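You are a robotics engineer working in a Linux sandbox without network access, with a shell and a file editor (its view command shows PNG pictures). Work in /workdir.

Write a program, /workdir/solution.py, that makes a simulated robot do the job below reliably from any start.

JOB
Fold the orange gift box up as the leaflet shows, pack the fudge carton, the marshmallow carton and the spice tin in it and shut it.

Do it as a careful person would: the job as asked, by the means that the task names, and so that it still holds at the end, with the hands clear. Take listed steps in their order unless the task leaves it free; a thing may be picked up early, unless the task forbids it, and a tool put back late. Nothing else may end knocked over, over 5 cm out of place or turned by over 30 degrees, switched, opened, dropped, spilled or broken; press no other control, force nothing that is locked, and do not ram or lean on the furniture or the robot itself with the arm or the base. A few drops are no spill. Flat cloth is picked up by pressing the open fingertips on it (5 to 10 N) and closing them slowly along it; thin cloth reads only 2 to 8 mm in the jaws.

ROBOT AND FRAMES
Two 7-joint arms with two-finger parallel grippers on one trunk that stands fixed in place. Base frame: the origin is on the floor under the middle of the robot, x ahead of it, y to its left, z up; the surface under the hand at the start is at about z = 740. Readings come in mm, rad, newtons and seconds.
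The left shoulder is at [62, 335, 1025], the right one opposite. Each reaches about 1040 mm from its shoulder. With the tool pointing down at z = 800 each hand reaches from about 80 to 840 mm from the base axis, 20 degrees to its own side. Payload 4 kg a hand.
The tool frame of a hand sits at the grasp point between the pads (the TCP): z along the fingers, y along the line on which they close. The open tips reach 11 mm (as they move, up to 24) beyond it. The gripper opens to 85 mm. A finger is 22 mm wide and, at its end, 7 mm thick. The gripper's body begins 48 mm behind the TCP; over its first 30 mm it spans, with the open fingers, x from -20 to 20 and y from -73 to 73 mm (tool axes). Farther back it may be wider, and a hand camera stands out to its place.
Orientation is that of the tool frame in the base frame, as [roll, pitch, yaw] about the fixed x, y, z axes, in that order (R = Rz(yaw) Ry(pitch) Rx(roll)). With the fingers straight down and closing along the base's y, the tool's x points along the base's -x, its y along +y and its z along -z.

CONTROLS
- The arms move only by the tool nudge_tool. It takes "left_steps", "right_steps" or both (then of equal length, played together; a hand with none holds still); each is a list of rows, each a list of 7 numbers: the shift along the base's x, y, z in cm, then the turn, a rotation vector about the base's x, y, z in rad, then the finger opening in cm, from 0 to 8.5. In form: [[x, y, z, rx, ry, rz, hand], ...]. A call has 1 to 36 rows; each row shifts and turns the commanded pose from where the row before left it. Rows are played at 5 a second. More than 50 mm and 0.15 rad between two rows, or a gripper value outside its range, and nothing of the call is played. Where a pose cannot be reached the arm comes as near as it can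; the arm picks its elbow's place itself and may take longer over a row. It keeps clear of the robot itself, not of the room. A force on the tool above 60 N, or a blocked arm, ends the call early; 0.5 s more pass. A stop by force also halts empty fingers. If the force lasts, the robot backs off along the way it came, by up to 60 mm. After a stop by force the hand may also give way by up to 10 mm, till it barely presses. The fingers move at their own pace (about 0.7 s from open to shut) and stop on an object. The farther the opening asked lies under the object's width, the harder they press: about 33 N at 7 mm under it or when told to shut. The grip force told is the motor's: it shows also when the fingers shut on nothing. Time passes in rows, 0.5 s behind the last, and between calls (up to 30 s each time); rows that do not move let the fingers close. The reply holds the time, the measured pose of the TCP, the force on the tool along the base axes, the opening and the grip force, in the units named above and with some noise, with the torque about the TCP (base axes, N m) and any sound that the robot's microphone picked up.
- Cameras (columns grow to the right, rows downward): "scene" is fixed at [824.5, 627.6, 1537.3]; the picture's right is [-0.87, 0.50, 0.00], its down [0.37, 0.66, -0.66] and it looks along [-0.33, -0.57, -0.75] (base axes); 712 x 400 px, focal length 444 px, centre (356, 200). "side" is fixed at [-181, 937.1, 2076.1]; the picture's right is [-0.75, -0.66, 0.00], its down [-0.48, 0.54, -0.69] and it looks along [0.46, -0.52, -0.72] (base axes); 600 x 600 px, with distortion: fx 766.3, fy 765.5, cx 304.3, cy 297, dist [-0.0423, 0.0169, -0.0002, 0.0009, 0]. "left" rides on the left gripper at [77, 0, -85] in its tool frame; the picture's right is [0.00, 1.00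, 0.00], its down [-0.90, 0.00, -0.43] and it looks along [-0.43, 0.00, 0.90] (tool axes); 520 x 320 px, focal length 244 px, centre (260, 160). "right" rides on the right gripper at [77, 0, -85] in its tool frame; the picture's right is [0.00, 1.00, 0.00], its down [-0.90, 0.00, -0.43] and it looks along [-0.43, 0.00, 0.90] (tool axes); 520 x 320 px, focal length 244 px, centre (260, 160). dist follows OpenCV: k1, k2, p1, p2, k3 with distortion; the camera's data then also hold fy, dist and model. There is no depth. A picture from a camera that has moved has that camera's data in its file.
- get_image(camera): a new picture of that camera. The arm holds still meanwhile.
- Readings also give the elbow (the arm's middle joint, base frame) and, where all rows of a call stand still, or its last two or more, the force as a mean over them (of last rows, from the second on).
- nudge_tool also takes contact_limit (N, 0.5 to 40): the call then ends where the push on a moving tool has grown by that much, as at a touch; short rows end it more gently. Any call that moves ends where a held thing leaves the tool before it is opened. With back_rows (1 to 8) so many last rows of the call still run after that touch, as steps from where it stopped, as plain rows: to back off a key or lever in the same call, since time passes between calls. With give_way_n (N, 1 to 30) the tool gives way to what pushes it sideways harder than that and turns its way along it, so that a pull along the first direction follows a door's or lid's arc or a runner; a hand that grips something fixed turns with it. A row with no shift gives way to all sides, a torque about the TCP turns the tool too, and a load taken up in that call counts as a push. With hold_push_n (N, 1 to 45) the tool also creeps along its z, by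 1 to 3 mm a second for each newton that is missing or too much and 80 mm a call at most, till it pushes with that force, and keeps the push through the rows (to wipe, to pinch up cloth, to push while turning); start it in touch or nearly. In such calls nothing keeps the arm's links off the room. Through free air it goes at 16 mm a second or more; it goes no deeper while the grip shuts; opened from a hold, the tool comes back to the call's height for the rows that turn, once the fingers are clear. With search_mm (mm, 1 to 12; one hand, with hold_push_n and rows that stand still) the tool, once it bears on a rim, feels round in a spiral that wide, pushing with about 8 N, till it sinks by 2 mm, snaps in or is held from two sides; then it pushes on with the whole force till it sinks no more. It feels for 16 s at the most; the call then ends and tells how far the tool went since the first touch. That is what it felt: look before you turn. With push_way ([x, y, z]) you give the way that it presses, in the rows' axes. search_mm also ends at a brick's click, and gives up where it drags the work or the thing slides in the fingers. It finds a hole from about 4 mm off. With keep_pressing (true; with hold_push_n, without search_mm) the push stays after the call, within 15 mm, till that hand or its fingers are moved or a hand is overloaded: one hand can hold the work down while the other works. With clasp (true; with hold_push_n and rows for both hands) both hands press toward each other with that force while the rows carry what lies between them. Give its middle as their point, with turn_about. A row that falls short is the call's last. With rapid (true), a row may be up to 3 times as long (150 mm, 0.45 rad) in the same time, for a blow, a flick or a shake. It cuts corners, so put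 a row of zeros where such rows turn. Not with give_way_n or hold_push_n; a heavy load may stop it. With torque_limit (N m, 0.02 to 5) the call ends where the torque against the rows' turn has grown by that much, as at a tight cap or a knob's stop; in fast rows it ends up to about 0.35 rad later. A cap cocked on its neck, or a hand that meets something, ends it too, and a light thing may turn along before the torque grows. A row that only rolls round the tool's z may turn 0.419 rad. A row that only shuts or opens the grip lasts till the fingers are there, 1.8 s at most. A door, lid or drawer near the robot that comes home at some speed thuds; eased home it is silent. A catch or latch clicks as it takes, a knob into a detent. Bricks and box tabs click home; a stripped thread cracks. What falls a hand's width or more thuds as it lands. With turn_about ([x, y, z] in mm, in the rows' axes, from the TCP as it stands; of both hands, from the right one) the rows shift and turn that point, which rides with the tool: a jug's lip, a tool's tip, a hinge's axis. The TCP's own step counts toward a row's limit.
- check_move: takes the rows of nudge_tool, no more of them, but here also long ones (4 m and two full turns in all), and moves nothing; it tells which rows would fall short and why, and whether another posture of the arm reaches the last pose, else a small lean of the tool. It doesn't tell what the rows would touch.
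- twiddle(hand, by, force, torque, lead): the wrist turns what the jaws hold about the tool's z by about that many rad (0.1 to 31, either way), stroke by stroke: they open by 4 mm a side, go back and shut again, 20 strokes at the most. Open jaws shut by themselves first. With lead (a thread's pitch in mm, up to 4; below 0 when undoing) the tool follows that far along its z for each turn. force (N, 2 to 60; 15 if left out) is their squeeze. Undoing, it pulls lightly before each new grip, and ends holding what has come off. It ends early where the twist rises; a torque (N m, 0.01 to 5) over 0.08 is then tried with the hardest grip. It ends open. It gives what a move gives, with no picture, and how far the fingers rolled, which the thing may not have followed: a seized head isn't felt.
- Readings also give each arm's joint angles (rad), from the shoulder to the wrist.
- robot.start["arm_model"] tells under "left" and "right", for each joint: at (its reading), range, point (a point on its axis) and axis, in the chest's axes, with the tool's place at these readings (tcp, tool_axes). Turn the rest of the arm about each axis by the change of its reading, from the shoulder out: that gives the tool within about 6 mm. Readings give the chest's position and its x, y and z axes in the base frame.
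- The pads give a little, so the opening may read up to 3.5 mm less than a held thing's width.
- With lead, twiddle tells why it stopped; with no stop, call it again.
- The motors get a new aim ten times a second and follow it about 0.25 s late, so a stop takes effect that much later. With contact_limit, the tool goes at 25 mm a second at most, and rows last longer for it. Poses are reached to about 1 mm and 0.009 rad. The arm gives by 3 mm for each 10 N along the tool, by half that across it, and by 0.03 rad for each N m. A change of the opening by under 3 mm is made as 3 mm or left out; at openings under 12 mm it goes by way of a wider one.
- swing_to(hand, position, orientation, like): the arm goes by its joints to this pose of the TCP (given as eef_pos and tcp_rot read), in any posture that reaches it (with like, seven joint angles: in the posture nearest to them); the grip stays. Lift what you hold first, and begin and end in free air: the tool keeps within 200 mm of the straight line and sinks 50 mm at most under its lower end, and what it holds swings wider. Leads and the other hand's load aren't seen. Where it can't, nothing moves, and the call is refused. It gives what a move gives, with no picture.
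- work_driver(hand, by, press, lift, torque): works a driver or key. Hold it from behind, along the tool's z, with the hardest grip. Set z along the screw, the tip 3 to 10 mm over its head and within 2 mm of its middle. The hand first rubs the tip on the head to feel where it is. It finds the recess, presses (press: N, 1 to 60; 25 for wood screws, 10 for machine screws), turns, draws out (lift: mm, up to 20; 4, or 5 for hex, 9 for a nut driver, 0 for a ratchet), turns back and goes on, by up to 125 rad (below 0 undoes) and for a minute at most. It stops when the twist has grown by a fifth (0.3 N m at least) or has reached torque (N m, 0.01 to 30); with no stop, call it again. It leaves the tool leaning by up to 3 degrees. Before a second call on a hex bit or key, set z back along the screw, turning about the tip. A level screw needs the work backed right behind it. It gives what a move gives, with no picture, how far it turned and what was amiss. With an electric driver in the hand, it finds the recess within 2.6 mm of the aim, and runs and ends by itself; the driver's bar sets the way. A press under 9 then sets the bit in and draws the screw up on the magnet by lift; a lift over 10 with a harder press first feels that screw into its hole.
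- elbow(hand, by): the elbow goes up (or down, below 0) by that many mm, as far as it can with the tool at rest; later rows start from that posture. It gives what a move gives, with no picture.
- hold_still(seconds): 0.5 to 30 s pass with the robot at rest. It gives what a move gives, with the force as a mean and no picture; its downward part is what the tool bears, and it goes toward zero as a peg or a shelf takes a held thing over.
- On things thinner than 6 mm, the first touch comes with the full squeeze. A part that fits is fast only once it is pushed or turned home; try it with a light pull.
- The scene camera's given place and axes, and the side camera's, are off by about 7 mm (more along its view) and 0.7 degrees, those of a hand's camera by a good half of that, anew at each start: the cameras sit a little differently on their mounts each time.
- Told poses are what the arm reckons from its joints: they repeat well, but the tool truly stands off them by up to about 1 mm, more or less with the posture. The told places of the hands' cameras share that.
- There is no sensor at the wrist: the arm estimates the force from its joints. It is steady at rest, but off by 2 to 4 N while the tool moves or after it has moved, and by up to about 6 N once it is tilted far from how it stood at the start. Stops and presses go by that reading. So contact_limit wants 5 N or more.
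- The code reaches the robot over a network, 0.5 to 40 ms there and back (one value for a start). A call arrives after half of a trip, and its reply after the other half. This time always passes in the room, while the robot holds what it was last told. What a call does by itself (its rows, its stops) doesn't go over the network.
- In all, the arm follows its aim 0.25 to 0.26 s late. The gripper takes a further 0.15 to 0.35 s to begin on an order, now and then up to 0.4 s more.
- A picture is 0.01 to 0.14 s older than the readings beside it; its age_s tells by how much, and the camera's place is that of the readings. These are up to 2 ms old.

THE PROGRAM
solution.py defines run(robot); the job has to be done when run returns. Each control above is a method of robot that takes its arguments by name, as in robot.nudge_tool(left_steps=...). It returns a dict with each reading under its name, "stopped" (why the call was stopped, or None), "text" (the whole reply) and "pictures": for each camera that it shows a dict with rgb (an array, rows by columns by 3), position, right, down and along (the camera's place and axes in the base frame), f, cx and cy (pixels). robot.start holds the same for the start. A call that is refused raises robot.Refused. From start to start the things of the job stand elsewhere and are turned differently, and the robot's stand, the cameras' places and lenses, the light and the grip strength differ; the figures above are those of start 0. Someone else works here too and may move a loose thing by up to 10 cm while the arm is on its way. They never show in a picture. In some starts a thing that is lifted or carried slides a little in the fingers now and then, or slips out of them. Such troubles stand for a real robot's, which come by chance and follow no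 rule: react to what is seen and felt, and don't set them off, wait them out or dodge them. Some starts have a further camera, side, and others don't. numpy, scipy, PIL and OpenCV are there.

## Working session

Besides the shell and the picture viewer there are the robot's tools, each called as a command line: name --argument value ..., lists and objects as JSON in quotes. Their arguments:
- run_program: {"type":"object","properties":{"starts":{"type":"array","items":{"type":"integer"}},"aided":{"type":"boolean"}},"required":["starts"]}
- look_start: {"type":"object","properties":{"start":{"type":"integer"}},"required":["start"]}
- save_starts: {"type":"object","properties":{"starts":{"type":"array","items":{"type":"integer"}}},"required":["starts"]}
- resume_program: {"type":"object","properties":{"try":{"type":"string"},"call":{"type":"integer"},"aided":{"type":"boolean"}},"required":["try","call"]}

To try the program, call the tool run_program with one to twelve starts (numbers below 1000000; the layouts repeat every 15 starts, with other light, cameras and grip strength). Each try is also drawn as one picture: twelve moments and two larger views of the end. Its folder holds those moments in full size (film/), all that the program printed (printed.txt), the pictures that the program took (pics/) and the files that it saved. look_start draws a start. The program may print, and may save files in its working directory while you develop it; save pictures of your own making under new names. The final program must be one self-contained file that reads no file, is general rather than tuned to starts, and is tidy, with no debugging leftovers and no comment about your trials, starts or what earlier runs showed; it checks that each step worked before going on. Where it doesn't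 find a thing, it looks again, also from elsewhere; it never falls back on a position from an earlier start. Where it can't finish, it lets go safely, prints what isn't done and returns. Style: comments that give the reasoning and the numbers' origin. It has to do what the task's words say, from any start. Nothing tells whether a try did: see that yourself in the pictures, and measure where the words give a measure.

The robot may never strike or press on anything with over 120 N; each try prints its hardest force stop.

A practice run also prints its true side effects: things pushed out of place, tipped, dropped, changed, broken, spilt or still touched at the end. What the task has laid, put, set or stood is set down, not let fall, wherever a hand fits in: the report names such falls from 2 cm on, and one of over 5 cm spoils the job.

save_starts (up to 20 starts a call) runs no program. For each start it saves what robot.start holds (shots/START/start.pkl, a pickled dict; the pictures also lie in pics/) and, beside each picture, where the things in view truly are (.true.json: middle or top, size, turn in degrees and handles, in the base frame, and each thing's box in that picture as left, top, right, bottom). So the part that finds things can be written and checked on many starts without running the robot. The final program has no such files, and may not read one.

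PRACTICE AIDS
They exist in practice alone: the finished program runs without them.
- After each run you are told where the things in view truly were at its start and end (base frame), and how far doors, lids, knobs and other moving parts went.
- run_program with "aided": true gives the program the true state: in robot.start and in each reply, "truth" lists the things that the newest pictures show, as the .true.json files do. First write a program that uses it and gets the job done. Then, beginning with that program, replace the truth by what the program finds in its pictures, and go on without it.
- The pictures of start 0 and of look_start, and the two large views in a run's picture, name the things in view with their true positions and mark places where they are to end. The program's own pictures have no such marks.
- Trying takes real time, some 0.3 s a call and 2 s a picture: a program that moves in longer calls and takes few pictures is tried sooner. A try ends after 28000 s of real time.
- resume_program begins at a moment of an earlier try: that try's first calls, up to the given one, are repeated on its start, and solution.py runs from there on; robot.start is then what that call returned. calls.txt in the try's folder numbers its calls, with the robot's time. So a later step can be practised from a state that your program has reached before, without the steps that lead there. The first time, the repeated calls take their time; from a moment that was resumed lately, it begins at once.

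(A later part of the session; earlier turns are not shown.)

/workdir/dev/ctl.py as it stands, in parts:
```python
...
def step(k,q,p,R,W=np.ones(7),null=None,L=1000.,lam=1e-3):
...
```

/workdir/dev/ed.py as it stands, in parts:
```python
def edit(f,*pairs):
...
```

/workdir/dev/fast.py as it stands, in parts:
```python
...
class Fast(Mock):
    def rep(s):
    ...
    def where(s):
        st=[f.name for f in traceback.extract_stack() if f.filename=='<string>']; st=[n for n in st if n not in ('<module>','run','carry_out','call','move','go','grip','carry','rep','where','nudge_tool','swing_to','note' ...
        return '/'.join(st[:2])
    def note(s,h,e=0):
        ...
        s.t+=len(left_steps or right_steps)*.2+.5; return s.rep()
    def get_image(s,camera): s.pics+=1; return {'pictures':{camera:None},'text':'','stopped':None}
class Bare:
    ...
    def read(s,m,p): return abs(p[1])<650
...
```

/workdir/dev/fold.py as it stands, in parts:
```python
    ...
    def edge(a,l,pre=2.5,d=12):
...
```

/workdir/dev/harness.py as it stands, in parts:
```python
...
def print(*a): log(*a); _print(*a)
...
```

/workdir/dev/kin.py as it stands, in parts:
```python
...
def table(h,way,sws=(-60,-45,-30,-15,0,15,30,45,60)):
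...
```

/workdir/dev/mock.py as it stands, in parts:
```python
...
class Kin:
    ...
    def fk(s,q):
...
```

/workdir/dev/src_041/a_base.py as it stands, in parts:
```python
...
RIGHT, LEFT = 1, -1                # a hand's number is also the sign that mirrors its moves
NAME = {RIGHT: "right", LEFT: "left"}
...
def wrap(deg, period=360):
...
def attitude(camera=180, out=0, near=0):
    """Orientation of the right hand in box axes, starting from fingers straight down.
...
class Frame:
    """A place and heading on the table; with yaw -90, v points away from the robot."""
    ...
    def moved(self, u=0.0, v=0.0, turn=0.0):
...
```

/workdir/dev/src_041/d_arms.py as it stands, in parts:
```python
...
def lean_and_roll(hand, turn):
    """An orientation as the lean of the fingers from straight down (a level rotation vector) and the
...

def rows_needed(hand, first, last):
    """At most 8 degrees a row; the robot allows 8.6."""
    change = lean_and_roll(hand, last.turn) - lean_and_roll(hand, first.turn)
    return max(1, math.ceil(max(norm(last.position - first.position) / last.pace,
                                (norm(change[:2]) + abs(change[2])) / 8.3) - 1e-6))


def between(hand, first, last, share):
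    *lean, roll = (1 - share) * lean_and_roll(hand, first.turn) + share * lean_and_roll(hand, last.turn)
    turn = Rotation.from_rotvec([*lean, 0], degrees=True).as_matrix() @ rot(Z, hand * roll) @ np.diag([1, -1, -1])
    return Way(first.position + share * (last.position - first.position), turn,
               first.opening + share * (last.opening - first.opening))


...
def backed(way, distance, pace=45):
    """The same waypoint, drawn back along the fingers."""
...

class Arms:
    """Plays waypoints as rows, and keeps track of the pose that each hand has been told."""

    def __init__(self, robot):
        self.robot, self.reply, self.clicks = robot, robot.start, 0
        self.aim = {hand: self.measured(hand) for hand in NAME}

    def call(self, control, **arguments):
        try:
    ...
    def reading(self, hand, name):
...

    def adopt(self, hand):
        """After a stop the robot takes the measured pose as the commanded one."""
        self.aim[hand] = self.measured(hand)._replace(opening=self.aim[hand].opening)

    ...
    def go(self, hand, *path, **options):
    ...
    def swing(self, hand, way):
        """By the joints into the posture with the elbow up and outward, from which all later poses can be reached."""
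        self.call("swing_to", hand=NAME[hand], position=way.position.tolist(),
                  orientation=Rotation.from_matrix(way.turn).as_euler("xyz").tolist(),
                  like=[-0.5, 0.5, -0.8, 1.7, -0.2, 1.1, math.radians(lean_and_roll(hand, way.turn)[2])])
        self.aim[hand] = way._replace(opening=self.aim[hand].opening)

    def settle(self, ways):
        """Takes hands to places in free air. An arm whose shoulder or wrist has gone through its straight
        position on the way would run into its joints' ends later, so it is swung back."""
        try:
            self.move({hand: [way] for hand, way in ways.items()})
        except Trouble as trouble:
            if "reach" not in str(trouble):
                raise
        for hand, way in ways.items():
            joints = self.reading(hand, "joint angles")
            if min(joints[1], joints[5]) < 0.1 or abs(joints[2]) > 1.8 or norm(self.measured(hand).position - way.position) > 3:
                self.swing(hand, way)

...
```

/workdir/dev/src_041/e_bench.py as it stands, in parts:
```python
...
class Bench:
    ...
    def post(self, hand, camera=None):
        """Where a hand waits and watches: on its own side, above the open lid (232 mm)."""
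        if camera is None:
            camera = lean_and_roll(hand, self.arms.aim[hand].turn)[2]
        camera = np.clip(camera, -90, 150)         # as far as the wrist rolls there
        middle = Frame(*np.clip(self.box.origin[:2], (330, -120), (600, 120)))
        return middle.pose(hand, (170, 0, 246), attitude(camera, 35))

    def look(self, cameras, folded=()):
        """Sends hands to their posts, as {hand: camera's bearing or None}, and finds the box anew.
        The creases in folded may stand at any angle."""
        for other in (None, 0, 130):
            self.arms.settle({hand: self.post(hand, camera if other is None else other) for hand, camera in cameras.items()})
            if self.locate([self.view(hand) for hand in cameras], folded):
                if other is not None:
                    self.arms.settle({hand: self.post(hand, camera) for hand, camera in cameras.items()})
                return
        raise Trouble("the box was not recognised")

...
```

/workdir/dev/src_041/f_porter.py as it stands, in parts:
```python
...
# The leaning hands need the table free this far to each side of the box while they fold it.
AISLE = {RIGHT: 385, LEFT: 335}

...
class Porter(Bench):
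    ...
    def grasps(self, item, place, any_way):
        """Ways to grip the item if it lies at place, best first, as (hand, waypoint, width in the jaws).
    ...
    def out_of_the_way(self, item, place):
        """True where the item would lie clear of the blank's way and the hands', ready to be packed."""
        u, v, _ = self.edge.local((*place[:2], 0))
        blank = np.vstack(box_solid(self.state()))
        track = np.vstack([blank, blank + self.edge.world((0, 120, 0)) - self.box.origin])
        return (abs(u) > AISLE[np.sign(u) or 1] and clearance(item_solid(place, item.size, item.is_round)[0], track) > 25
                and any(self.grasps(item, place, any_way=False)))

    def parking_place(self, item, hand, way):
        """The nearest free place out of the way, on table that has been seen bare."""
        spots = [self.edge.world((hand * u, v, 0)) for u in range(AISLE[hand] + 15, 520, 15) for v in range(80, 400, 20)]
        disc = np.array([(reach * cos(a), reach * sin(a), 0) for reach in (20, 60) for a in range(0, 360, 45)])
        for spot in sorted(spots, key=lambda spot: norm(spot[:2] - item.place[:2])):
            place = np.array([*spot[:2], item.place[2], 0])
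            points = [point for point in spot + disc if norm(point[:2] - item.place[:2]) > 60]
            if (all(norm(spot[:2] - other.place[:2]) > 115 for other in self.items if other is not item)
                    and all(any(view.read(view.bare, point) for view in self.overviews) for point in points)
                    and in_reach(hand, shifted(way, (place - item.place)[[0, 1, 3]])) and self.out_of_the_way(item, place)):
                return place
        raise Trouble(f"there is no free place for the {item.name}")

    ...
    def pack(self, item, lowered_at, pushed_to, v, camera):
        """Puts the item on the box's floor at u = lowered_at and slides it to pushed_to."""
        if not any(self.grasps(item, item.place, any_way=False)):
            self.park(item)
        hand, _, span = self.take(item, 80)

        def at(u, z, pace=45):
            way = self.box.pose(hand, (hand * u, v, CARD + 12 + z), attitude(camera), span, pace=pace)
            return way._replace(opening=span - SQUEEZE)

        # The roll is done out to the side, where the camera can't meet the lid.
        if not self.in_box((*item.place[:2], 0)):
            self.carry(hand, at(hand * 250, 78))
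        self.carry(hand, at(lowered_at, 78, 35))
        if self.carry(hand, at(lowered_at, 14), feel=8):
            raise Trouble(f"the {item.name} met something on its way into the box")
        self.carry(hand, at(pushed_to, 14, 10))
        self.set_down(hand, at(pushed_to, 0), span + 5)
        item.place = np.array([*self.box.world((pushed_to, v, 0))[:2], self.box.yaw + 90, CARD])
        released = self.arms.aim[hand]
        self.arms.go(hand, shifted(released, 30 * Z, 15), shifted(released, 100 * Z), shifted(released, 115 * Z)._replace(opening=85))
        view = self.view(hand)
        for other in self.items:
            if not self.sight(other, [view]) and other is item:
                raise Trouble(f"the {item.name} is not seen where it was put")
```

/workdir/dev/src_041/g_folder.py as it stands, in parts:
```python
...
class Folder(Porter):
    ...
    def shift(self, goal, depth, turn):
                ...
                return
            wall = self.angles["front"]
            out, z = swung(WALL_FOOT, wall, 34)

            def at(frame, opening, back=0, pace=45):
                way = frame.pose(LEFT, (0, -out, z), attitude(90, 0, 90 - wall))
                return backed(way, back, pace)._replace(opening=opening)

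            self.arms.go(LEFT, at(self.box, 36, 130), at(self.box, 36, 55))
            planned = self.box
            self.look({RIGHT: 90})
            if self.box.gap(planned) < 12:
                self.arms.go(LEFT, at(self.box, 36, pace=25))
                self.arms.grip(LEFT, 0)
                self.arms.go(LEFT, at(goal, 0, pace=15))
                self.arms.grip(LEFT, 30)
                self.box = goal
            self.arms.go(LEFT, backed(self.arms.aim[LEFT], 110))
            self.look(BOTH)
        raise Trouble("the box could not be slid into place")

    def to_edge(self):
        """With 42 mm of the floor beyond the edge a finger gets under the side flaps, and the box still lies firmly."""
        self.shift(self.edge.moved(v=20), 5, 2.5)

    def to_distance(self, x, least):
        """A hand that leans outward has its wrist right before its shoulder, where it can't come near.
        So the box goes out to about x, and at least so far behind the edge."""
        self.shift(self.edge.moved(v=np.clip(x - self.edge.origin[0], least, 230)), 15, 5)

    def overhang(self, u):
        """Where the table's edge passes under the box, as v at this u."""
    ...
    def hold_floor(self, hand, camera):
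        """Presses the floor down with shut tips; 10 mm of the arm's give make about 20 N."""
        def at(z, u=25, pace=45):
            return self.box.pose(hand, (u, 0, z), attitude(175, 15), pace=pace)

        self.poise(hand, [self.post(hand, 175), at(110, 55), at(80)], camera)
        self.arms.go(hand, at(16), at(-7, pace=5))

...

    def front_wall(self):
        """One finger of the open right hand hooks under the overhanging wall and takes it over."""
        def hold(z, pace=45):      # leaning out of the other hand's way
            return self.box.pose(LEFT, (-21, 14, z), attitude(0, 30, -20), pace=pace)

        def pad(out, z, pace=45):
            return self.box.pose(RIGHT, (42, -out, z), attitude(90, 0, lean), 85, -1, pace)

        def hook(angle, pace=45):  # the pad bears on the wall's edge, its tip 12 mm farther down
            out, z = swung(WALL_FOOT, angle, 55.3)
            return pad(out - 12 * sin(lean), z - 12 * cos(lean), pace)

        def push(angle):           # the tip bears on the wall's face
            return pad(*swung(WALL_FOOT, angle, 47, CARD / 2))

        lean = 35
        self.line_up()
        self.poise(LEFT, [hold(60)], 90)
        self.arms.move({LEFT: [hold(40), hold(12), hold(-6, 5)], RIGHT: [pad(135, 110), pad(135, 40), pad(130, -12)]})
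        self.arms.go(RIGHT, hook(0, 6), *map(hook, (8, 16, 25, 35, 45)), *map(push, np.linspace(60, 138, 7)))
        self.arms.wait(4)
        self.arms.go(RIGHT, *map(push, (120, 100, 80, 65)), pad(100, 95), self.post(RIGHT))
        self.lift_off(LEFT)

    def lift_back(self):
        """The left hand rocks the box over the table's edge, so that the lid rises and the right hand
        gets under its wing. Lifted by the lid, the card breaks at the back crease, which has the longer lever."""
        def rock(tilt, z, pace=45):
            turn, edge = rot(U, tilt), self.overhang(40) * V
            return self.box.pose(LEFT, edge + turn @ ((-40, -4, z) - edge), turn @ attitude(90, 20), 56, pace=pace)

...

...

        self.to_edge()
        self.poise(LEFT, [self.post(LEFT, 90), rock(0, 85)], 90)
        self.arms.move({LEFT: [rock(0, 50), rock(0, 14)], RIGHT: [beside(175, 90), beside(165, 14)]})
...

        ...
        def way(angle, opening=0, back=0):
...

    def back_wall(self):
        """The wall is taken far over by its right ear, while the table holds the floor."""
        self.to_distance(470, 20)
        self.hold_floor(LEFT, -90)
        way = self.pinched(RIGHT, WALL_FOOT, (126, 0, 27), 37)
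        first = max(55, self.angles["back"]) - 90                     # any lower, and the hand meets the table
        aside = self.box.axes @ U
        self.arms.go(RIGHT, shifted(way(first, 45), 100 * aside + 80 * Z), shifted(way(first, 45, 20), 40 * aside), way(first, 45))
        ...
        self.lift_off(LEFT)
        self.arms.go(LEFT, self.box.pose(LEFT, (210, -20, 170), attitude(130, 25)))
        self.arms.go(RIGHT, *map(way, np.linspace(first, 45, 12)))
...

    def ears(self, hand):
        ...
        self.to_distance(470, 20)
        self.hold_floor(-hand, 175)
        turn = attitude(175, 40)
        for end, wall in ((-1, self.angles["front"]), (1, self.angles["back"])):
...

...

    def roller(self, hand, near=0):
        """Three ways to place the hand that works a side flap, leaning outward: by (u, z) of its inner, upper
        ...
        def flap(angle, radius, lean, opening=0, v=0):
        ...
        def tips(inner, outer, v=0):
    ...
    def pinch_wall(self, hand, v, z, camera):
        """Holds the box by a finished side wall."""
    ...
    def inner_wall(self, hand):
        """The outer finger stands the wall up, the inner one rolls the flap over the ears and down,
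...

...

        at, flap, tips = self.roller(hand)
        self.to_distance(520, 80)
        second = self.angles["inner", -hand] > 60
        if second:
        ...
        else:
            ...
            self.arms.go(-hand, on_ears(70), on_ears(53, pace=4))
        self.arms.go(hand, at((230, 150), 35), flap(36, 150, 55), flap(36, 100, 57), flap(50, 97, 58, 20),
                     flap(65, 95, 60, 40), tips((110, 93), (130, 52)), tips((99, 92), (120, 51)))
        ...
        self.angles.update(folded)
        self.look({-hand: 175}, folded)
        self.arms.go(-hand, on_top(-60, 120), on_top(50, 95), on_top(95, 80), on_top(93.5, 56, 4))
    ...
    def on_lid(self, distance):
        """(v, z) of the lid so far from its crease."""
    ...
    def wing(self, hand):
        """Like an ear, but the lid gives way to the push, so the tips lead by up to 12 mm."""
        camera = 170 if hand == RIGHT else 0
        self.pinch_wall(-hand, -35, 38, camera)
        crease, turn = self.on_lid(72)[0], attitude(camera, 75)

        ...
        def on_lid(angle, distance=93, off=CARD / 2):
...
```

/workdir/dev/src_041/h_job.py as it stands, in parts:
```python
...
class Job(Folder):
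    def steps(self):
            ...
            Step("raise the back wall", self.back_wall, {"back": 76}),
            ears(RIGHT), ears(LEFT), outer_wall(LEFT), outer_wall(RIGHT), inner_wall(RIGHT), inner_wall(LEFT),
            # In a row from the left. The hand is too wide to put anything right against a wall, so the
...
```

```bash
cd /workdir; python - <<'EOF'
import sys; sys.path.insert(0,'dev'); from ed import edit
edit('src/d_arms.py',
('''def rows_needed(hand, first, last):
    """At most 8 degrees a row; the robot allows 8.6."""
    change = lean_and_roll(hand, last.turn) - lean_and_roll(hand, first.turn)
''','''def sweep(hand, first, last):
    """Change of lean and roll between two waypoints. Only a short roll may cross the cut: a hand that
    leans outward can go on from -140 to -185, and does so with its elbow in, where 175 would force it out."""
    change = lean_and_roll(hand, last.turn) - lean_and_roll(hand, first.turn)
    return change if abs(change[2]) < 300 else np.array([*change[:2], wrap(change[2])])


def rows_needed(hand, first, last):
    """At most 8.3 degrees a row; the robot allows 8.6."""
    change = sweep(hand, first, last)
'''),
('''    *lean, roll = (1 - share) * lean_and_roll(hand, first.turn) + share * lean_and_roll(hand, last.turn)
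''','''    *lean, roll = lean_and_roll(hand, first.turn) + share * sweep(hand, first, last)
'''),
('''    def adopt(self, hand):''','''    def roll(self, hand):
        """The camera's bearing, counted the way that the wrist has rolled to it."""
        roll = lean_and_roll(hand, self.aim[hand].turn)[2]
        return roll - 360 if roll > 140 and self.reading(hand, "joint angles")[6] < 0 else roll

    def adopt(self, hand):'''),
('''            if min(joints[1], joints[5]) < 0.1 or abs(joints[2]) > 1.8 or norm''','''            if min(joints[1], joints[5]) < 0.1 or not -1.15 < joints[2] < 0.3 or norm'''),
('like=[-0.5, 0.5, -0.8, 1.7, -0.2, 1.1,','like=[-0.5, 0.5, -0.6, 1.7, -0.4, 1.1,'))
edit('src/e_bench.py',
('''        if camera is None:
            camera = lean_and_roll(hand, self.arms.aim[hand].turn)[2]
        camera = np.clip(camera, -90, 150)         # as far as the wrist rolls there
''','''        camera = np.clip(self.arms.roll(hand) if camera is None else camera, -140, 110)   # well within the wrist's range
'''),('(None, 0, 130)','(None, 0, 110)'))
edit('src/f_porter.py',('AISLE = {RIGHT: 385, LEFT: 335}','AISLE = {RIGHT: 335, LEFT: 385}'),
('range(AISLE[hand] + 15, 520, 15)','range(AISLE[hand] + 15, AISLE[hand] + 125, 15)'))
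s=open('src/g_folder.py').read()
def swap(name,nxt):
    global s
    i,j=s.index('    def '+name),s.index('    def '+nxt); b=s[i:j]
    for a,c in (('LEFT','RIGHT'),('left','right')): b=b.replace(a,'@@').replace(c,a).replace('@@',c)
    s=s[:i]+b+s[j:]
swap('front_wall','lift_back'); swap('lift_back','pinched'); swap('back_wall','ears')
open('src/g_folder.py','w').write(s)
edit('src/g_folder.py',('self.overhang(40)','self.overhang(-40)'),('aside = self.box.axes @ U','aside = self.box.axes @ -U'),
('attitude(175, 15), pace=pace)','attitude(-90, 15), pace=pace)'),('[self.post(hand, 175), at(110, 55)','[self.post(hand, -90), at(110, 55)'),
('attitude(130, 25))','attitude(-90, 25))'),
('''        self.hold_floor(-hand, 175)
        turn = attitude(175, 40)''','''        self.hold_floor(-hand, -185)
        turn = attitude(-185, 40)'''),
('''        self.hold_floor(-hand, 175)
        at, flap''','''        self.hold_floor(-hand, -180)
        at, flap'''),
('''        camera = 170 if hand == RIGHT else 0
        self.pinch_wall(-hand, -35, 38, camera)
        crease, turn = self.on_lid(72)[0], attitude(camera, 75)''','''        self.pinch_wall(-hand, -35, 38, 0)
        crease, turn = self.on_lid(72)[0], attitude(0, 75)'''),
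('''    def to_distance(self, x, least):''','''    def to_distance(self, x, least, u=0):'''),
('self.edge.moved(v=np.clip(x - self.edge.origin[0], least, 230))','self.edge.moved(u, np.clip(x - self.edge.origin[0], least, 260))'),
('''        self.to_distance(520, 80)
        second''','''        self.to_distance(*((570, 80, -110) if hand == RIGHT else (520, 80)))
        second'''))
EOF
time python dev/fast.py | grep -v "is folded" | cut -c1-330
```

```text
0 t 528 calls 262 4 swings []
1 t 525 calls 262 4 swings []
2 t 577 calls 283 10 swings ['look/settle:l2.2']
3 t 537 calls 268 4 swings []
4 t 491 calls 246 4 swings []
5 t 541 calls 269 5 swings []
6 t 493 calls 254 3 swings []
7 t 612 calls 289 25 swings ['back_wall/to_distance:l2.2', 'look/settle:l2.2', 'inner_wall/to_distance:l2.4']
8 t 496 calls 254 3 swings []
9 t 536 calls 265 7 swings []
10 t 599 calls 293 20 swings ['look/settle:l1.7', 'back_wall/to_distance:l2.2', 'inner_wall/to_distance:l2.4']
11 t 585 calls 279 21 swings ['back_wall/to_distance:l2.2', 'look/settle:l2.2', 'inner_wall/to_distance:l2.4']
12 t 490 calls 246 4 swings []
13 t 578 calls 272 17 swings ['look/settle:l2.2', 'inner_wall/to_distance:l2.5']
14 t 569 calls 276 12 swings ['look/settle:l2.2']
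('look/settle', 'r') 0:y572 1:y575 2:y575 3:y578 4:y580 5:y573 6:y565 7:y577 8:y563 9:y581 10:y570 11:y575 12:y584 13:y579 14:y572
('lift_back', 'r') 0:j6flip 1:j6flip 2:j6flip 3:j6flip 4:j6flip 5:j6flip 7:j6flip 9:j6flip 10:j6flip 11:j6flip 12:j6flip 13:j6flip 14:j6flip
('back_wall/to_distance', 'l') 0:j2flip 2:j2flip 7:j2flip 9:j2flip 10:j2flip 11:j2flip 13:j2flip 14:j2flip
('back_wall', 'l') 0:j6flip 1:j6flip 2:ERR33,j6flip 3:j6flip 4:j4lim0.09,j6flip 5:j6flip 6:j6flip 7:ERR31,j6flip 8:j6flip 9:j6flip 10:ERR42,j6flip 11:ERR15,j6flip 12:j4lim0.06 13:ERR15,j6flip 14:ERR15,j6flip
('inner_wall/to_distance', 'l') 0:j2flip 2:j2flip 7:j1lim0.00,j2flip 9:j2flip 10:j1lim0.00,j2flip 11:j1lim0.00,j2flip 13:j1lim0.00,j2flip 14:j2flip
('inner_wall', 'l') 0:j7lim0.00 1:j7lim0.00 2:j7lim0.00 3:j7lim0.00 4:j7lim0.00 5:j7lim0.00 7:j7lim0.00 9:j7lim0.00 10:j7lim0.00 11:j7lim0.00 12:j7lim0.00 13:j7lim0.00 14:j7lim0.00
('inner_wall', 'r') 0:y597,j7lim0.00 1:y598,j7lim0.00 2:y598,j7lim0.00 3:y608,j7lim0.12 4:y598,j7lim0.00 5:y598,j7lim0.00 6:y598,j7lim0.00 7:y608,j7lim0.00 8:y598,j7lim0.00 9:y609 10:y605,j7lim0.00 11:y603,j7lim0.00 12:y609 13:y606,j7lim0.10 14:y598,j7lim0.00
('wing', 'r') 0:y583 1:y586 2:y586 3:y588 4:y591 5:y584 6:y574 7:y588 8:y573 9:y591 10:y581 11:y586 12:y594 13:y590 14:y583
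('front_wall', 'l') 1:j6flip 3:j6flip 4:j6flip 5:j6flip 6:j6flip 7:ERR22,j2flip 8:j6flip 10:j2flip,j6flip 12:j6flip
('look/settle', 'l') 2:j6flip 7:j6flip 10:j2flip 11:j6flip 13:j6flip 14:j6flip
('lift_back/to_edge', 'r') 2:y578
('outer_wall', 'r') 2:y603 7:y625 9:y601 10:y620 11:y618 13:y617 14:y608
('front_wall/line_up', 'r') 7:y655
('lift_back/to_edge', 'l') 7:j2flip 10:j2flip 11:j2flip 13:j2flip 14:j2flip
('outer_wall/to_edge', 'l') 10:j2flip
real	1m12.359s
user	2m20.337s
sys	0m1.054s
```

```bash
cd /workdir; cat > dev/t14.py <<'EOF'
exec(open('/workdir/dev/kin.py').read().split("if __name__")[0])
f=Folder.__new__(Folder)
for x,y,yaw in [(520,0,-90),(540,110,-90),(540,150,-90),(570,150,-90),(540,110,-105),(540,110,-75),(540,150,-105),(540,190,-90)]:
    f.box=Frame(x,y,yaw); at,flap,tips=f.roller(1); o=[]
    for w in (flap(43,132,52),flap(43,102,55),flap(50,97,58,20),flap(65,95,60,40),tips((110,93),(130,52)),tips((78,87),(102,50))):
        T=table(1,w,range(0,100,6)); s=next((s for s,q in T.items() if q[6]%6.283<2.85 and q[6]%6.283>0),None)
        o.append(None if s is None else (s,round(-K[1].fk(T[s])[2][3][1]),round(float(T[s][5]),1)))
    print(x,y,yaw,o)
EOF
python dev/t14.py; python dev/fast.py 7 t=outer_wall | awk '$2=="r"' | tail -8;  python dev/fast.py 7 t=wing | awk '$2=="r"' | tail -8; python dev/fast.py 7 t=back_wall | awk '$2=="l"' | tail -14
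```

```text
520 0 -90 [(78, 675, 0.9), (78, 671, 0.8), (84, 676, 0.8), (84, 671, 0.8), (90, 658, 0.8), (72, 620, 0.6)]
540 110 -90 [(66, 593, 0.6), (72, 596, 0.6), (78, 605, 0.6), (78, 597, 0.6), (84, 583, 0.5), (66, 524, 0.4)]
540 150 -90 [(66, 567, 0.6), (66, 558, 0.5), (72, 570, 0.5), (72, 561, 0.5), (78, 548, 0.4), (66, 491, 0.4)]
570 150 -90 [(66, 556, 0.6), (72, 557, 0.6), (78, 566, 0.6), (78, 557, 0.6), (84, 541, 0.5), (66, 482, 0.4)]
540 110 -105 [(54, 584, 0.1), (60, 592, 0.1), (60, 594, 0.0), (66, 599, 0.1), (72, 586, 0.1), (60, 516, 0.1)]
540 110 -75 [(96, 543, 1.3), (96, 537, 1.2), None, None, None, (90, 496, 1.0)]
540 150 -105 [(54, 551, 0.1), (60, 557, 0.1), (66, 573, 0.2), (66, 562, 0.2), (72, 548, 0.2), (60, 478, 0.2)]
540 190 -90 [(60, 525, 0.5), (66, 528, 0.4), (72, 540, 0.4), (72, 530, 0.4), (78, 515, 0.4), (66, 456, 0.3)]
outer_wall/to_edge r [-0.8  0.1 -0.7  2.1 -0.6  1.1  2. ] [  76. -356. 1445.]
outer_wall/hold_floor r [ 0.4  0.4 -0.4  2.2 -0.1  0.4 -2.3] [ 223. -262. 1407.]
outer_wall/hold_floor r [ 0.5  0.7 -0.3  2.3 -0.   0.1 -2.3] [ 292. -208. 1354.]
outer_wall/lift_off r [ 0.4  0.4 -0.4  2.2 -0.1  0.4 -2.3] [ 206. -276. 1416.]
outer_wall/hold_floor r [-0.6  0.1 -0.5  2.1 -0.7  1.1 -2. ] [  77. -349. 1445.]
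outer_wall/hold_floor r [-0.6  0.1 -0.5  2.1 -0.7  1.1 -2. ] [  77. -349. 1445.]
outer_wall r [-0.7  1.1 -0.6  2.4 -1.1  0.5 -2. ] [ 342. -570. 1224.]
outer_wall r [-0.5  0.4 -0.3  2.2 -0.5  1.  -2.6] [ 195. -416. 1414.]
wing/pinch_wall r [ 0.1  0.9 -0.8  1.7  0.7  0.9  2. ] [ 377. -321. 1302.]
wing/pinch_wall r [ 0.1  0.9 -0.8  1.7  0.7  0.9  2. ] [ 377. -321. 1302.]
wing/unpinch r [ 0.1  0.9 -0.8  1.7  0.7  0.9  2. ] [ 377. -321. 1302.]
wing/unpinch r [-0.   0.7 -0.9  1.6  0.6  1.1  2.1] [ 336. -339. 1343.]
wing/pinch_wall r [-0.4  0.5 -0.5  1.6 -0.4  1.1  0.2] [ 241. -409. 1396.]
wing/pinch_wall r [-0.4  0.5 -0.5  1.6 -0.4  1.1  0.2] [ 241. -409. 1396.]
wing r [-0.5  1.2 -0.7  1.6 -0.9  0.9  0.8] [ 399. -527. 1178.]
wing r [-0.7  1.2 -0.6  1.6 -0.7  1.1  0.8] [ 345. -588. 1196.]
back_wall/to_distance l [-1.2 -0.7 -2.3  2.2 -0.7  0.4  1. ] [ -54.   74. 1339.]
back_wall/to_distance l [-1.2 -0.7 -2.3  2.2 -0.7  0.4  1. ] [ -54.   74. 1339.]
back_wall/to_distance l [-1.7 -0.8 -2.4  2.  -0.6  0.4  1.3] [  94.   42. 1330.]
back_wall/to_distance l [-1.7 -0.8 -2.4  2.  -0.6  0.4  1.3] [  94.   42. 1330.]
back_wall/to_distance l [-1.5 -0.6 -2.1  1.9 -0.4  0.7  1.1] [  21.   98. 1374.]
back_wall/to_distance l [-2.7 -0.4 -2.4  1.8 -0.9  1.4  2.2] [ 219.  240. 1405.]
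back_wall/hold_floor l [-0.1  0.3 -0.   1.8 -0.7  1.2 -1.2] [ 201.  351. 1421.]
back_wall/hold_floor l [-0.1  0.3 -0.   1.8 -0.7  1.2 -1.2] [ 201.  351. 1421.]
back_wall l [ 0.   1.2 -0.   1.  -0.6  1.5 -1.5] [ 453.  335. 1176.]
back_wall l [ 0.   1.2 -0.   1.  -0.6  1.5 -1.5] [ 453.  335. 1176.]
back_wall l [-0.8  1.7 -1.2  2.4 -0.4 -0.9 -0.2] [344. 638. 986.]
back_wall l [-0.6  1.4 -1.3  1.5 -2.4 -1.   0.9] [ 401.  568. 1093.]
back_wall l [-0.6  1.4 -1.3  1.5 -2.4 -1.   0.9] [ 401.  568. 1093.]
back_wall l [-0.7  1.3 -1.5  1.3 -2.5 -1.3  1. ] [ 361.  598. 1148.]
```

```bash
cd /workdir; python - <<'EOF'
import sys; sys.path.insert(0,'dev'); from ed import edit
edit('src/d_arms.py',
('''        """By the joints into the posture with the elbow up and outward, from which all later poses can be reached."""
        self.call("swing_to", hand=NAME[hand], position=way.position.tolist(),
                  orientation=Rotation.from_matrix(way.turn).as_euler("xyz").tolist(),
                  like=[-0.5, 0.5, -0.6, 1.7, -0.4, 1.1, math.radians(lean_and_roll(hand, way.turn)[2])])
''','''        self.call("swing_to", hand=NAME[hand], position=way.position.tolist(),
                  orientation=Rotation.from_matrix(way.turn).as_euler("xyz").tolist(), like=posture(hand, way))
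'''),
('''class Arms:''','''def posture(hand, way):
    """Joint angles to aim for: the elbow up, and tipped so that it takes some of the roll off the wrist."""
    roll = math.radians(lean_and_roll(hand, way.turn)[2])
    return [-0.25 * roll, 0.45, -0.35 * roll, 1.7, -0.5, 1.2, roll]


class Arms:'''),
('not -1.15 < joints[2] < 0.3 or','abs(joints[2] - posture(hand, way)[2]) > 0.55 or'))
edit('src/e_bench.py',('(330, -120), (600, 120)','(420, -100), (600, 100)'))
edit('src/f_porter.py',('AISLE = {RIGHT: 335, LEFT: 385}','AISLE = 385'),('range(AISLE[hand] + 15, AISLE[hand] + 125, 15)','range(AISLE + 15, 520, 15)'),('AISLE[np.sign(u) or 1]','AISLE'))
edit('src/g_folder.py',
('self.to_distance(*((570, 80, -110) if hand == RIGHT else (520, 80)))','self.to_distance(530, 80, -170 * hand)'),
('''        self.arms.go(hand, at((230, 150), 35), flap(36, 150, 55), flap(36, 100, 57), flap(50, 97, 58, 20),''',
'''        self.arms.call("elbow", hand=NAME[hand], by=-100)             # it has to be out for the wrist to roll this far
        self.arms.go(hand, at((230, 150), 35), flap(36, 140, 55), flap(36, 100, 57), flap(50, 97, 58, 20),'''),
('self.look({-hand: 175}, folded)','self.look({-hand: -180}, folded)'),
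('''        self.to_distance(470, 20)
        self.hold_floor(RIGHT, -90)''','''        self.to_distance(500, 20, 80)
        self.hold_floor(RIGHT, -90)'''),
('at(self.box, 36, 130), at(self.box, 36, 55))','at(self.box, 36, 100), at(self.box, 36, 55))'),
('backed(self.arms.aim[LEFT], 110))','backed(self.arms.aim[LEFT], 90))'),
('self.to_distance(520, 80)\n        self.pinch_wall(RIGHT','self.to_distance(520, 80, -50)\n        self.pinch_wall(RIGHT'),
('''        if not any(self.grasps(item, item.place, any_way=False)):''' if 0 else 'def to_edge(self):','def to_edge(self, u=0):'),('self.edge.moved(v=20), 5, 2.5','self.edge.moved(u, 20), 5, 2.5'),
('''        self.to_edge()
        self.hold_floor(-hand''','''        self.to_edge(-40)
        self.hold_floor(-hand'''))
edit('src/h_job.py',('inner_wall(RIGHT), inner_wall(LEFT)','inner_wall(LEFT), inner_wall(RIGHT)'))
edit('dev/fast.py',("    def get_image(s,camera): s.pics","""    def elbow(s,hand,by):
        h=1 if hand=='right' else -1; k=s.kin[h]; z=k.fk(s.q[h])[2][3][2]+by
        for i in range(200):
            if k.fk(s.q[h])[2][3][2]<z: break
            s.q[h]=step(k,s.q[h],*s.w[h][:2],null=lambda q,P,A:.05*np.eye(7)[2]*np.sign(q[2]))
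        s.note(h); return s.rep()
    def get_image(s,camera): s.pics"""),("'swing_to','note'","'swing_to','elbow','note'"))
EOF
time python dev/fast.py 0 2 4 7 8 10 | grep -v "is folded" | cut -c1-330
```

```text
0 t 605 calls 290 15 swings ['inner_wall/look:l4.8']
2 t 641 calls 307 17 swings ['inner_wall/look:l4.8']
4 t 591 calls 285 10 swings ['inner_wall/look:l4.8']
7 t 631 calls 297 15 swings ['outer_wall/to_edge:l1.4', 'inner_wall/look:l4.8']
8 t 602 calls 295 11 swings ['inner_wall/look:l4.9']
10 t 632 calls 305 15 swings ['inner_wall/look:l4.8']
('lift_back', 'r') 0:j6flip 2:j6flip 4:j6flip 7:j6flip 10:j6flip
('back_wall', 'l') 0:ERR2 7:ERR2 10:ERR2
('inner_wall', 'r') 0:y598 2:y598 4:y598 7:y598 8:y582 10:y598
('inner_wall/look', 'l') 0:j7lim0.00 2:j7lim0.00 4:j7lim0.00 7:j7lim0.00 8:j7lim0.00 10:j7lim0.00
('pack', 'l') 0:j7lim0.10 2:j7lim0.06 4:j7lim0.00 7:j7lim0.03 8:j7lim0.06 10:j7lim0.06
('front_wall', 'l') 4:j6flip 8:j6flip
('outer_wall/to_edge', 'l') 7:j2flip 10:j2flip
('outer_wall', 'r') 7:j4lim0.08 10:j4lim0.11
('inner_wall/to_distance', 'l') 7:j2flip 10:j2flip
('inner_wall', 'l') 7:z910 10:z912
('shut', 'r') 8:j6lim0.06
real	0m37.384s
user	1m7.423s
sys	0m0.662s
```

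```bash
cd /workdir; wc -l src/*.py
```

```text
   87 src/a_base.py
  103 src/b_shape.py
  243 src/c_see.py
  164 src/d_arms.py
  133 src/e_bench.py
  153 src/f_porter.py
  415 src/g_folder.py
   89 src/h_job.py
 1387 total
```

```bash
cd /workdir; cat src/a_base.py src/b_shape.py
```

```text
import itertools
import math
import re
from collections import namedtuple
from functools import partial

import cv2
import numpy as np
from scipy.spatial.transform import Rotation

TABLE = 740.0                      # height of the table top, from the task
RIGHT, LEFT = 1, -1                # a hand's number is also the sign that mirrors its moves
NAME = {RIGHT: "right", LEFT: "left"}
SHOULDER = {hand: np.array([62, -335 * hand, 1025]) for hand in NAME}
U, V, Z = np.eye(3)                # box axes: to the right, toward the lid, up

# A waypoint of a hand. pace is the most that it moves in one row, in mm; the robot allows 50.
Way = namedtuple("Way", "position turn opening pace", defaults=[45])


class Trouble(Exception):
    """A step did not give what it should."""


def sin(deg):
    return math.sin(math.radians(deg))


def cos(deg):
    return math.cos(math.radians(deg))


def wrap(deg, period=360):
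    return (deg + period / 2) % period - period / 2


def norm(vector):
    return float(np.linalg.norm(vector))


def rot(axis, deg):
    """Matrix of a turn about a unit axis."""
    x, y, z = axis
    cross = np.array([[0, -z, y], [z, 0, -x], [-y, x, 0]])
    return np.eye(3) + sin(deg) * cross + (1 - cos(deg)) * cross @ cross


def tip_length(opening):
    """How far the fingertips stand beyond the TCP: 24 mm shut, 11 mm open, on a 57 mm link."""
    return 24 - math.sqrt(57 ** 2 - 6 ** 2) + math.sqrt(57 ** 2 - (opening / 2 - 6) ** 2)


def attitude(camera=180, out=0, near=0):
    """Orientation of the right hand in box axes, starting from fingers straight down.

    camera: where its camera stands (0 lid side, 90 inner side, 180 front, -90 outer side).
    out, near: how far its body leans to its own side and toward the front, in degrees.
    """
    return rot(U, near) @ rot(V, out) @ rot(Z, camera) @ np.column_stack([V, U, -Z])


class Frame:
    """A place and heading on the table; with yaw -90, v points away from the robot."""

    def __init__(self, x, y, yaw=-90.0):
        self.origin, self.yaw, self.axes = np.array([x, y, TABLE]), yaw, rot(Z, yaw)

    def world(self, point):
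        return self.origin + np.asarray(point, float) @ self.axes.T

    def local(self, point):
        return (np.asarray(point, float) - self.origin) @ self.axes

    def pose(self, hand, tip, turn, opening=0, finger=0, pace=45):
        """Waypoint that puts the fingertips at tip. It is written for the right hand and mirrored
        for the left. finger = 1 or -1 puts the pad on that side of the tool's y there instead."""
        tcp = np.asarray(tip, float) - turn @ [0, finger * opening / 2, tip_length(opening)]
        mirror = np.diag([hand, 1.0, 1.0])
        return Way(self.world(mirror @ tcp), self.axes @ mirror @ turn @ np.diag([1.0, hand, 1.0]), opening, pace)

    def moved(self, u=0.0, v=0.0, turn=0.0):
        return Frame(*self.world((u, v, 0))[:2], self.yaw + turn)

    def gap(self, other):
        """How far two places of the box differ at its side walls, in mm."""
        return max(norm(self.world(p) - other.world(p)) for p in (100 * U, -100 * U))


# ---------------------------------------------------------------------------------------------
# The shapes of the things. The blank is measured flat, in mm, from the middle of its floor.

CARD = 3.0                         # thickness; every crease turns about the card's mid-plane
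HALF_DEPTH = 61.5                  # middle of the floor to the front and back creases
LID_CREASE, TUCK_CREASE = 119.6, 239.2
EAR_CREASE, WING_CREASE = 95.0, 87.0
SIDE_CREASE, TOP_CREASE, INNER_CREASE = 98.2, 156.4, 163.2


def both_ways(half, flip):
    return half + [tuple(np.multiply(point, flip)) for point in reversed(half)]


def blank_panels():
    """name: (panel it hangs on, point and axis of its crease, convex pieces of its outline).
    Panels that come in pairs are named (panel, side). The floor's angle is that by which the box has tipped back."""
    def wide(*half):
        return both_ways(list(half), (-1, 1))

    def deep(*half):
        return both_ways(list(half), (1, -1))

    panels = {
        "floor": ("table", HALF_DEPTH * V, -U, [wide((SIDE_CREASE, -HALF_DEPTH), (SIDE_CREASE, HALF_DEPTH))]),
        "front": ("floor", -HALF_DEPTH * V, -U, [wide((EAR_CREASE, -119.3), (EAR_CREASE, -HALF_DEPTH))]),
        "back": ("floor", HALF_DEPTH * V, U, [wide((EAR_CREASE, HALF_DEPTH), (EAR_CREASE, LID_CREASE))]),
        "lid": ("back", LID_CREASE * V, U, [wide((WING_CREASE, LID_CREASE), (WING_CREASE, TUCK_CREASE))]),
        "tuck": ("lid", TUCK_CREASE * V, U, [wide((82, TUCK_CREASE), (82, 272), (77, 285), (64, 290.5))]),
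    }
    ear = [(EAR_CREASE, 64), (148, 64), (151.8, 68), (151.8, 101), (127, 114.7), (EAR_CREASE, 117.5)]
    wing = [(WING_CREASE, 121), (100, 125.5), (110, 133), (124, 151.5), (135.4, 172), (135.4, 215), (WING_CREASE, 232.5)]
    tab = [(218, 22), (221.6, 23), (221.6, 43), (218, 44)]
    pairs = {
        "front ear": ("front", EAR_CREASE, [np.multiply(ear, (1, -1))]),
        "back ear": ("back", EAR_CREASE, [ear]),
        "wing": ("lid", WING_CREASE, [wing]),
        "outer": ("floor", SIDE_CREASE, [deep((SIDE_CREASE, HALF_DEPTH), (TOP_CREASE, HALF_DEPTH))]),
        "top": ("outer", TOP_CREASE, [deep((TOP_CREASE, 58), (INNER_CREASE, 58))]),
        "inner": ("top", INNER_CREASE, [deep((INNER_CREASE, 58), (218.8, 55.2)), tab, np.multiply(tab, (1, -1))]),
    }
    for side, (name, (parent, crease, pieces)) in itertools.product((RIGHT, LEFT), pairs.items()):
        panels[name, side] = ((parent, side) if parent in pairs else parent, side * crease * U, -side * V,
                              [np.multiply(piece, (side, 1)) for piece in pieces])
    return panels


def prism(outline, height):
    return np.array([(*point, z) for z in (0, height) for point in outline], float)


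PANELS = blank_panels()
CREASES = list(PANELS)
SLABS = {name: [prism(piece, CARD) for piece in panel[3]] for name, panel in PANELS.items()}
DOTS = {name: [np.array([(u, v, CARD / 2) for u in range(-210, 211, 20) for v in range(-110, 291, 20)
                         if cv2.pointPolygonTest(np.float32(panel[3][0]), (u, v), False) > 0]).reshape(-1, 3)]
        for name, panel in PANELS.items()}


def box_solid(state, shapes=SLABS):
    """Convex pieces of the box in the base frame, or with DOTS points spread evenly over it.
    state = x, y, yaw and the angles of CREASES."""
    frame = Frame(*state[:3])
    placed = {"table": (frame.axes, frame.origin)}
    for name, angle in zip(CREASES, state[3:]):
        parent, point, axis, _ = PANELS[name]
        (turn, shift), own, point = placed[parent], rot(axis, angle), point + CARD / 2 * Z
        placed[name] = turn @ own, shift + turn @ (point - own @ point)
    return [slab @ turn.T + shift for name, (turn, shift) in placed.items() for slab in shapes.get(name, ())]


class Item:
    """A thing to pack. Sizes are length, width and height as it lies; place is x, y, yaw and the
    height of its underside over the table."""

    def __init__(self, name, colour, size, is_round=False):
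        self.name, self.colour, self.size, self.is_round = name, colour, size, is_round
        self.upright = size, is_round
        self.place, self.handled = None, False

    def ways_to_lie(self):
        """As it is meant to or, if it may have slipped from the fingers, on its side."""
        (length, width, height), _ = self.upright
        return [self.upright] + [((length, height, width), False)] * self.handled

    def solid(self):
        return item_solid(self.place, self.size, self.is_round)[0]


def item_solid(place, size, is_round):
    if is_round:
        outline = [(cos(a), sin(a)) for a in range(0, 360, 15)]
    else:
        outline = [(1, 1), (-1, 1), (-1, -1), (1, -1)]
    return [Frame(*place[:3]).world(prism(np.multiply(outline, size[:2]) / 2, size[2])) + place[3] * Z]


def clearance(first, second):
    """Gap between two convex shapes seen from above, below zero where they overlap."""
    ways = np.array([(cos(a), sin(a)) for a in range(0, 360, 5)]).T
    return float(((first[:, :2] @ ways).min(0) - (second[:, :2] @ ways).max(0)).max())
```

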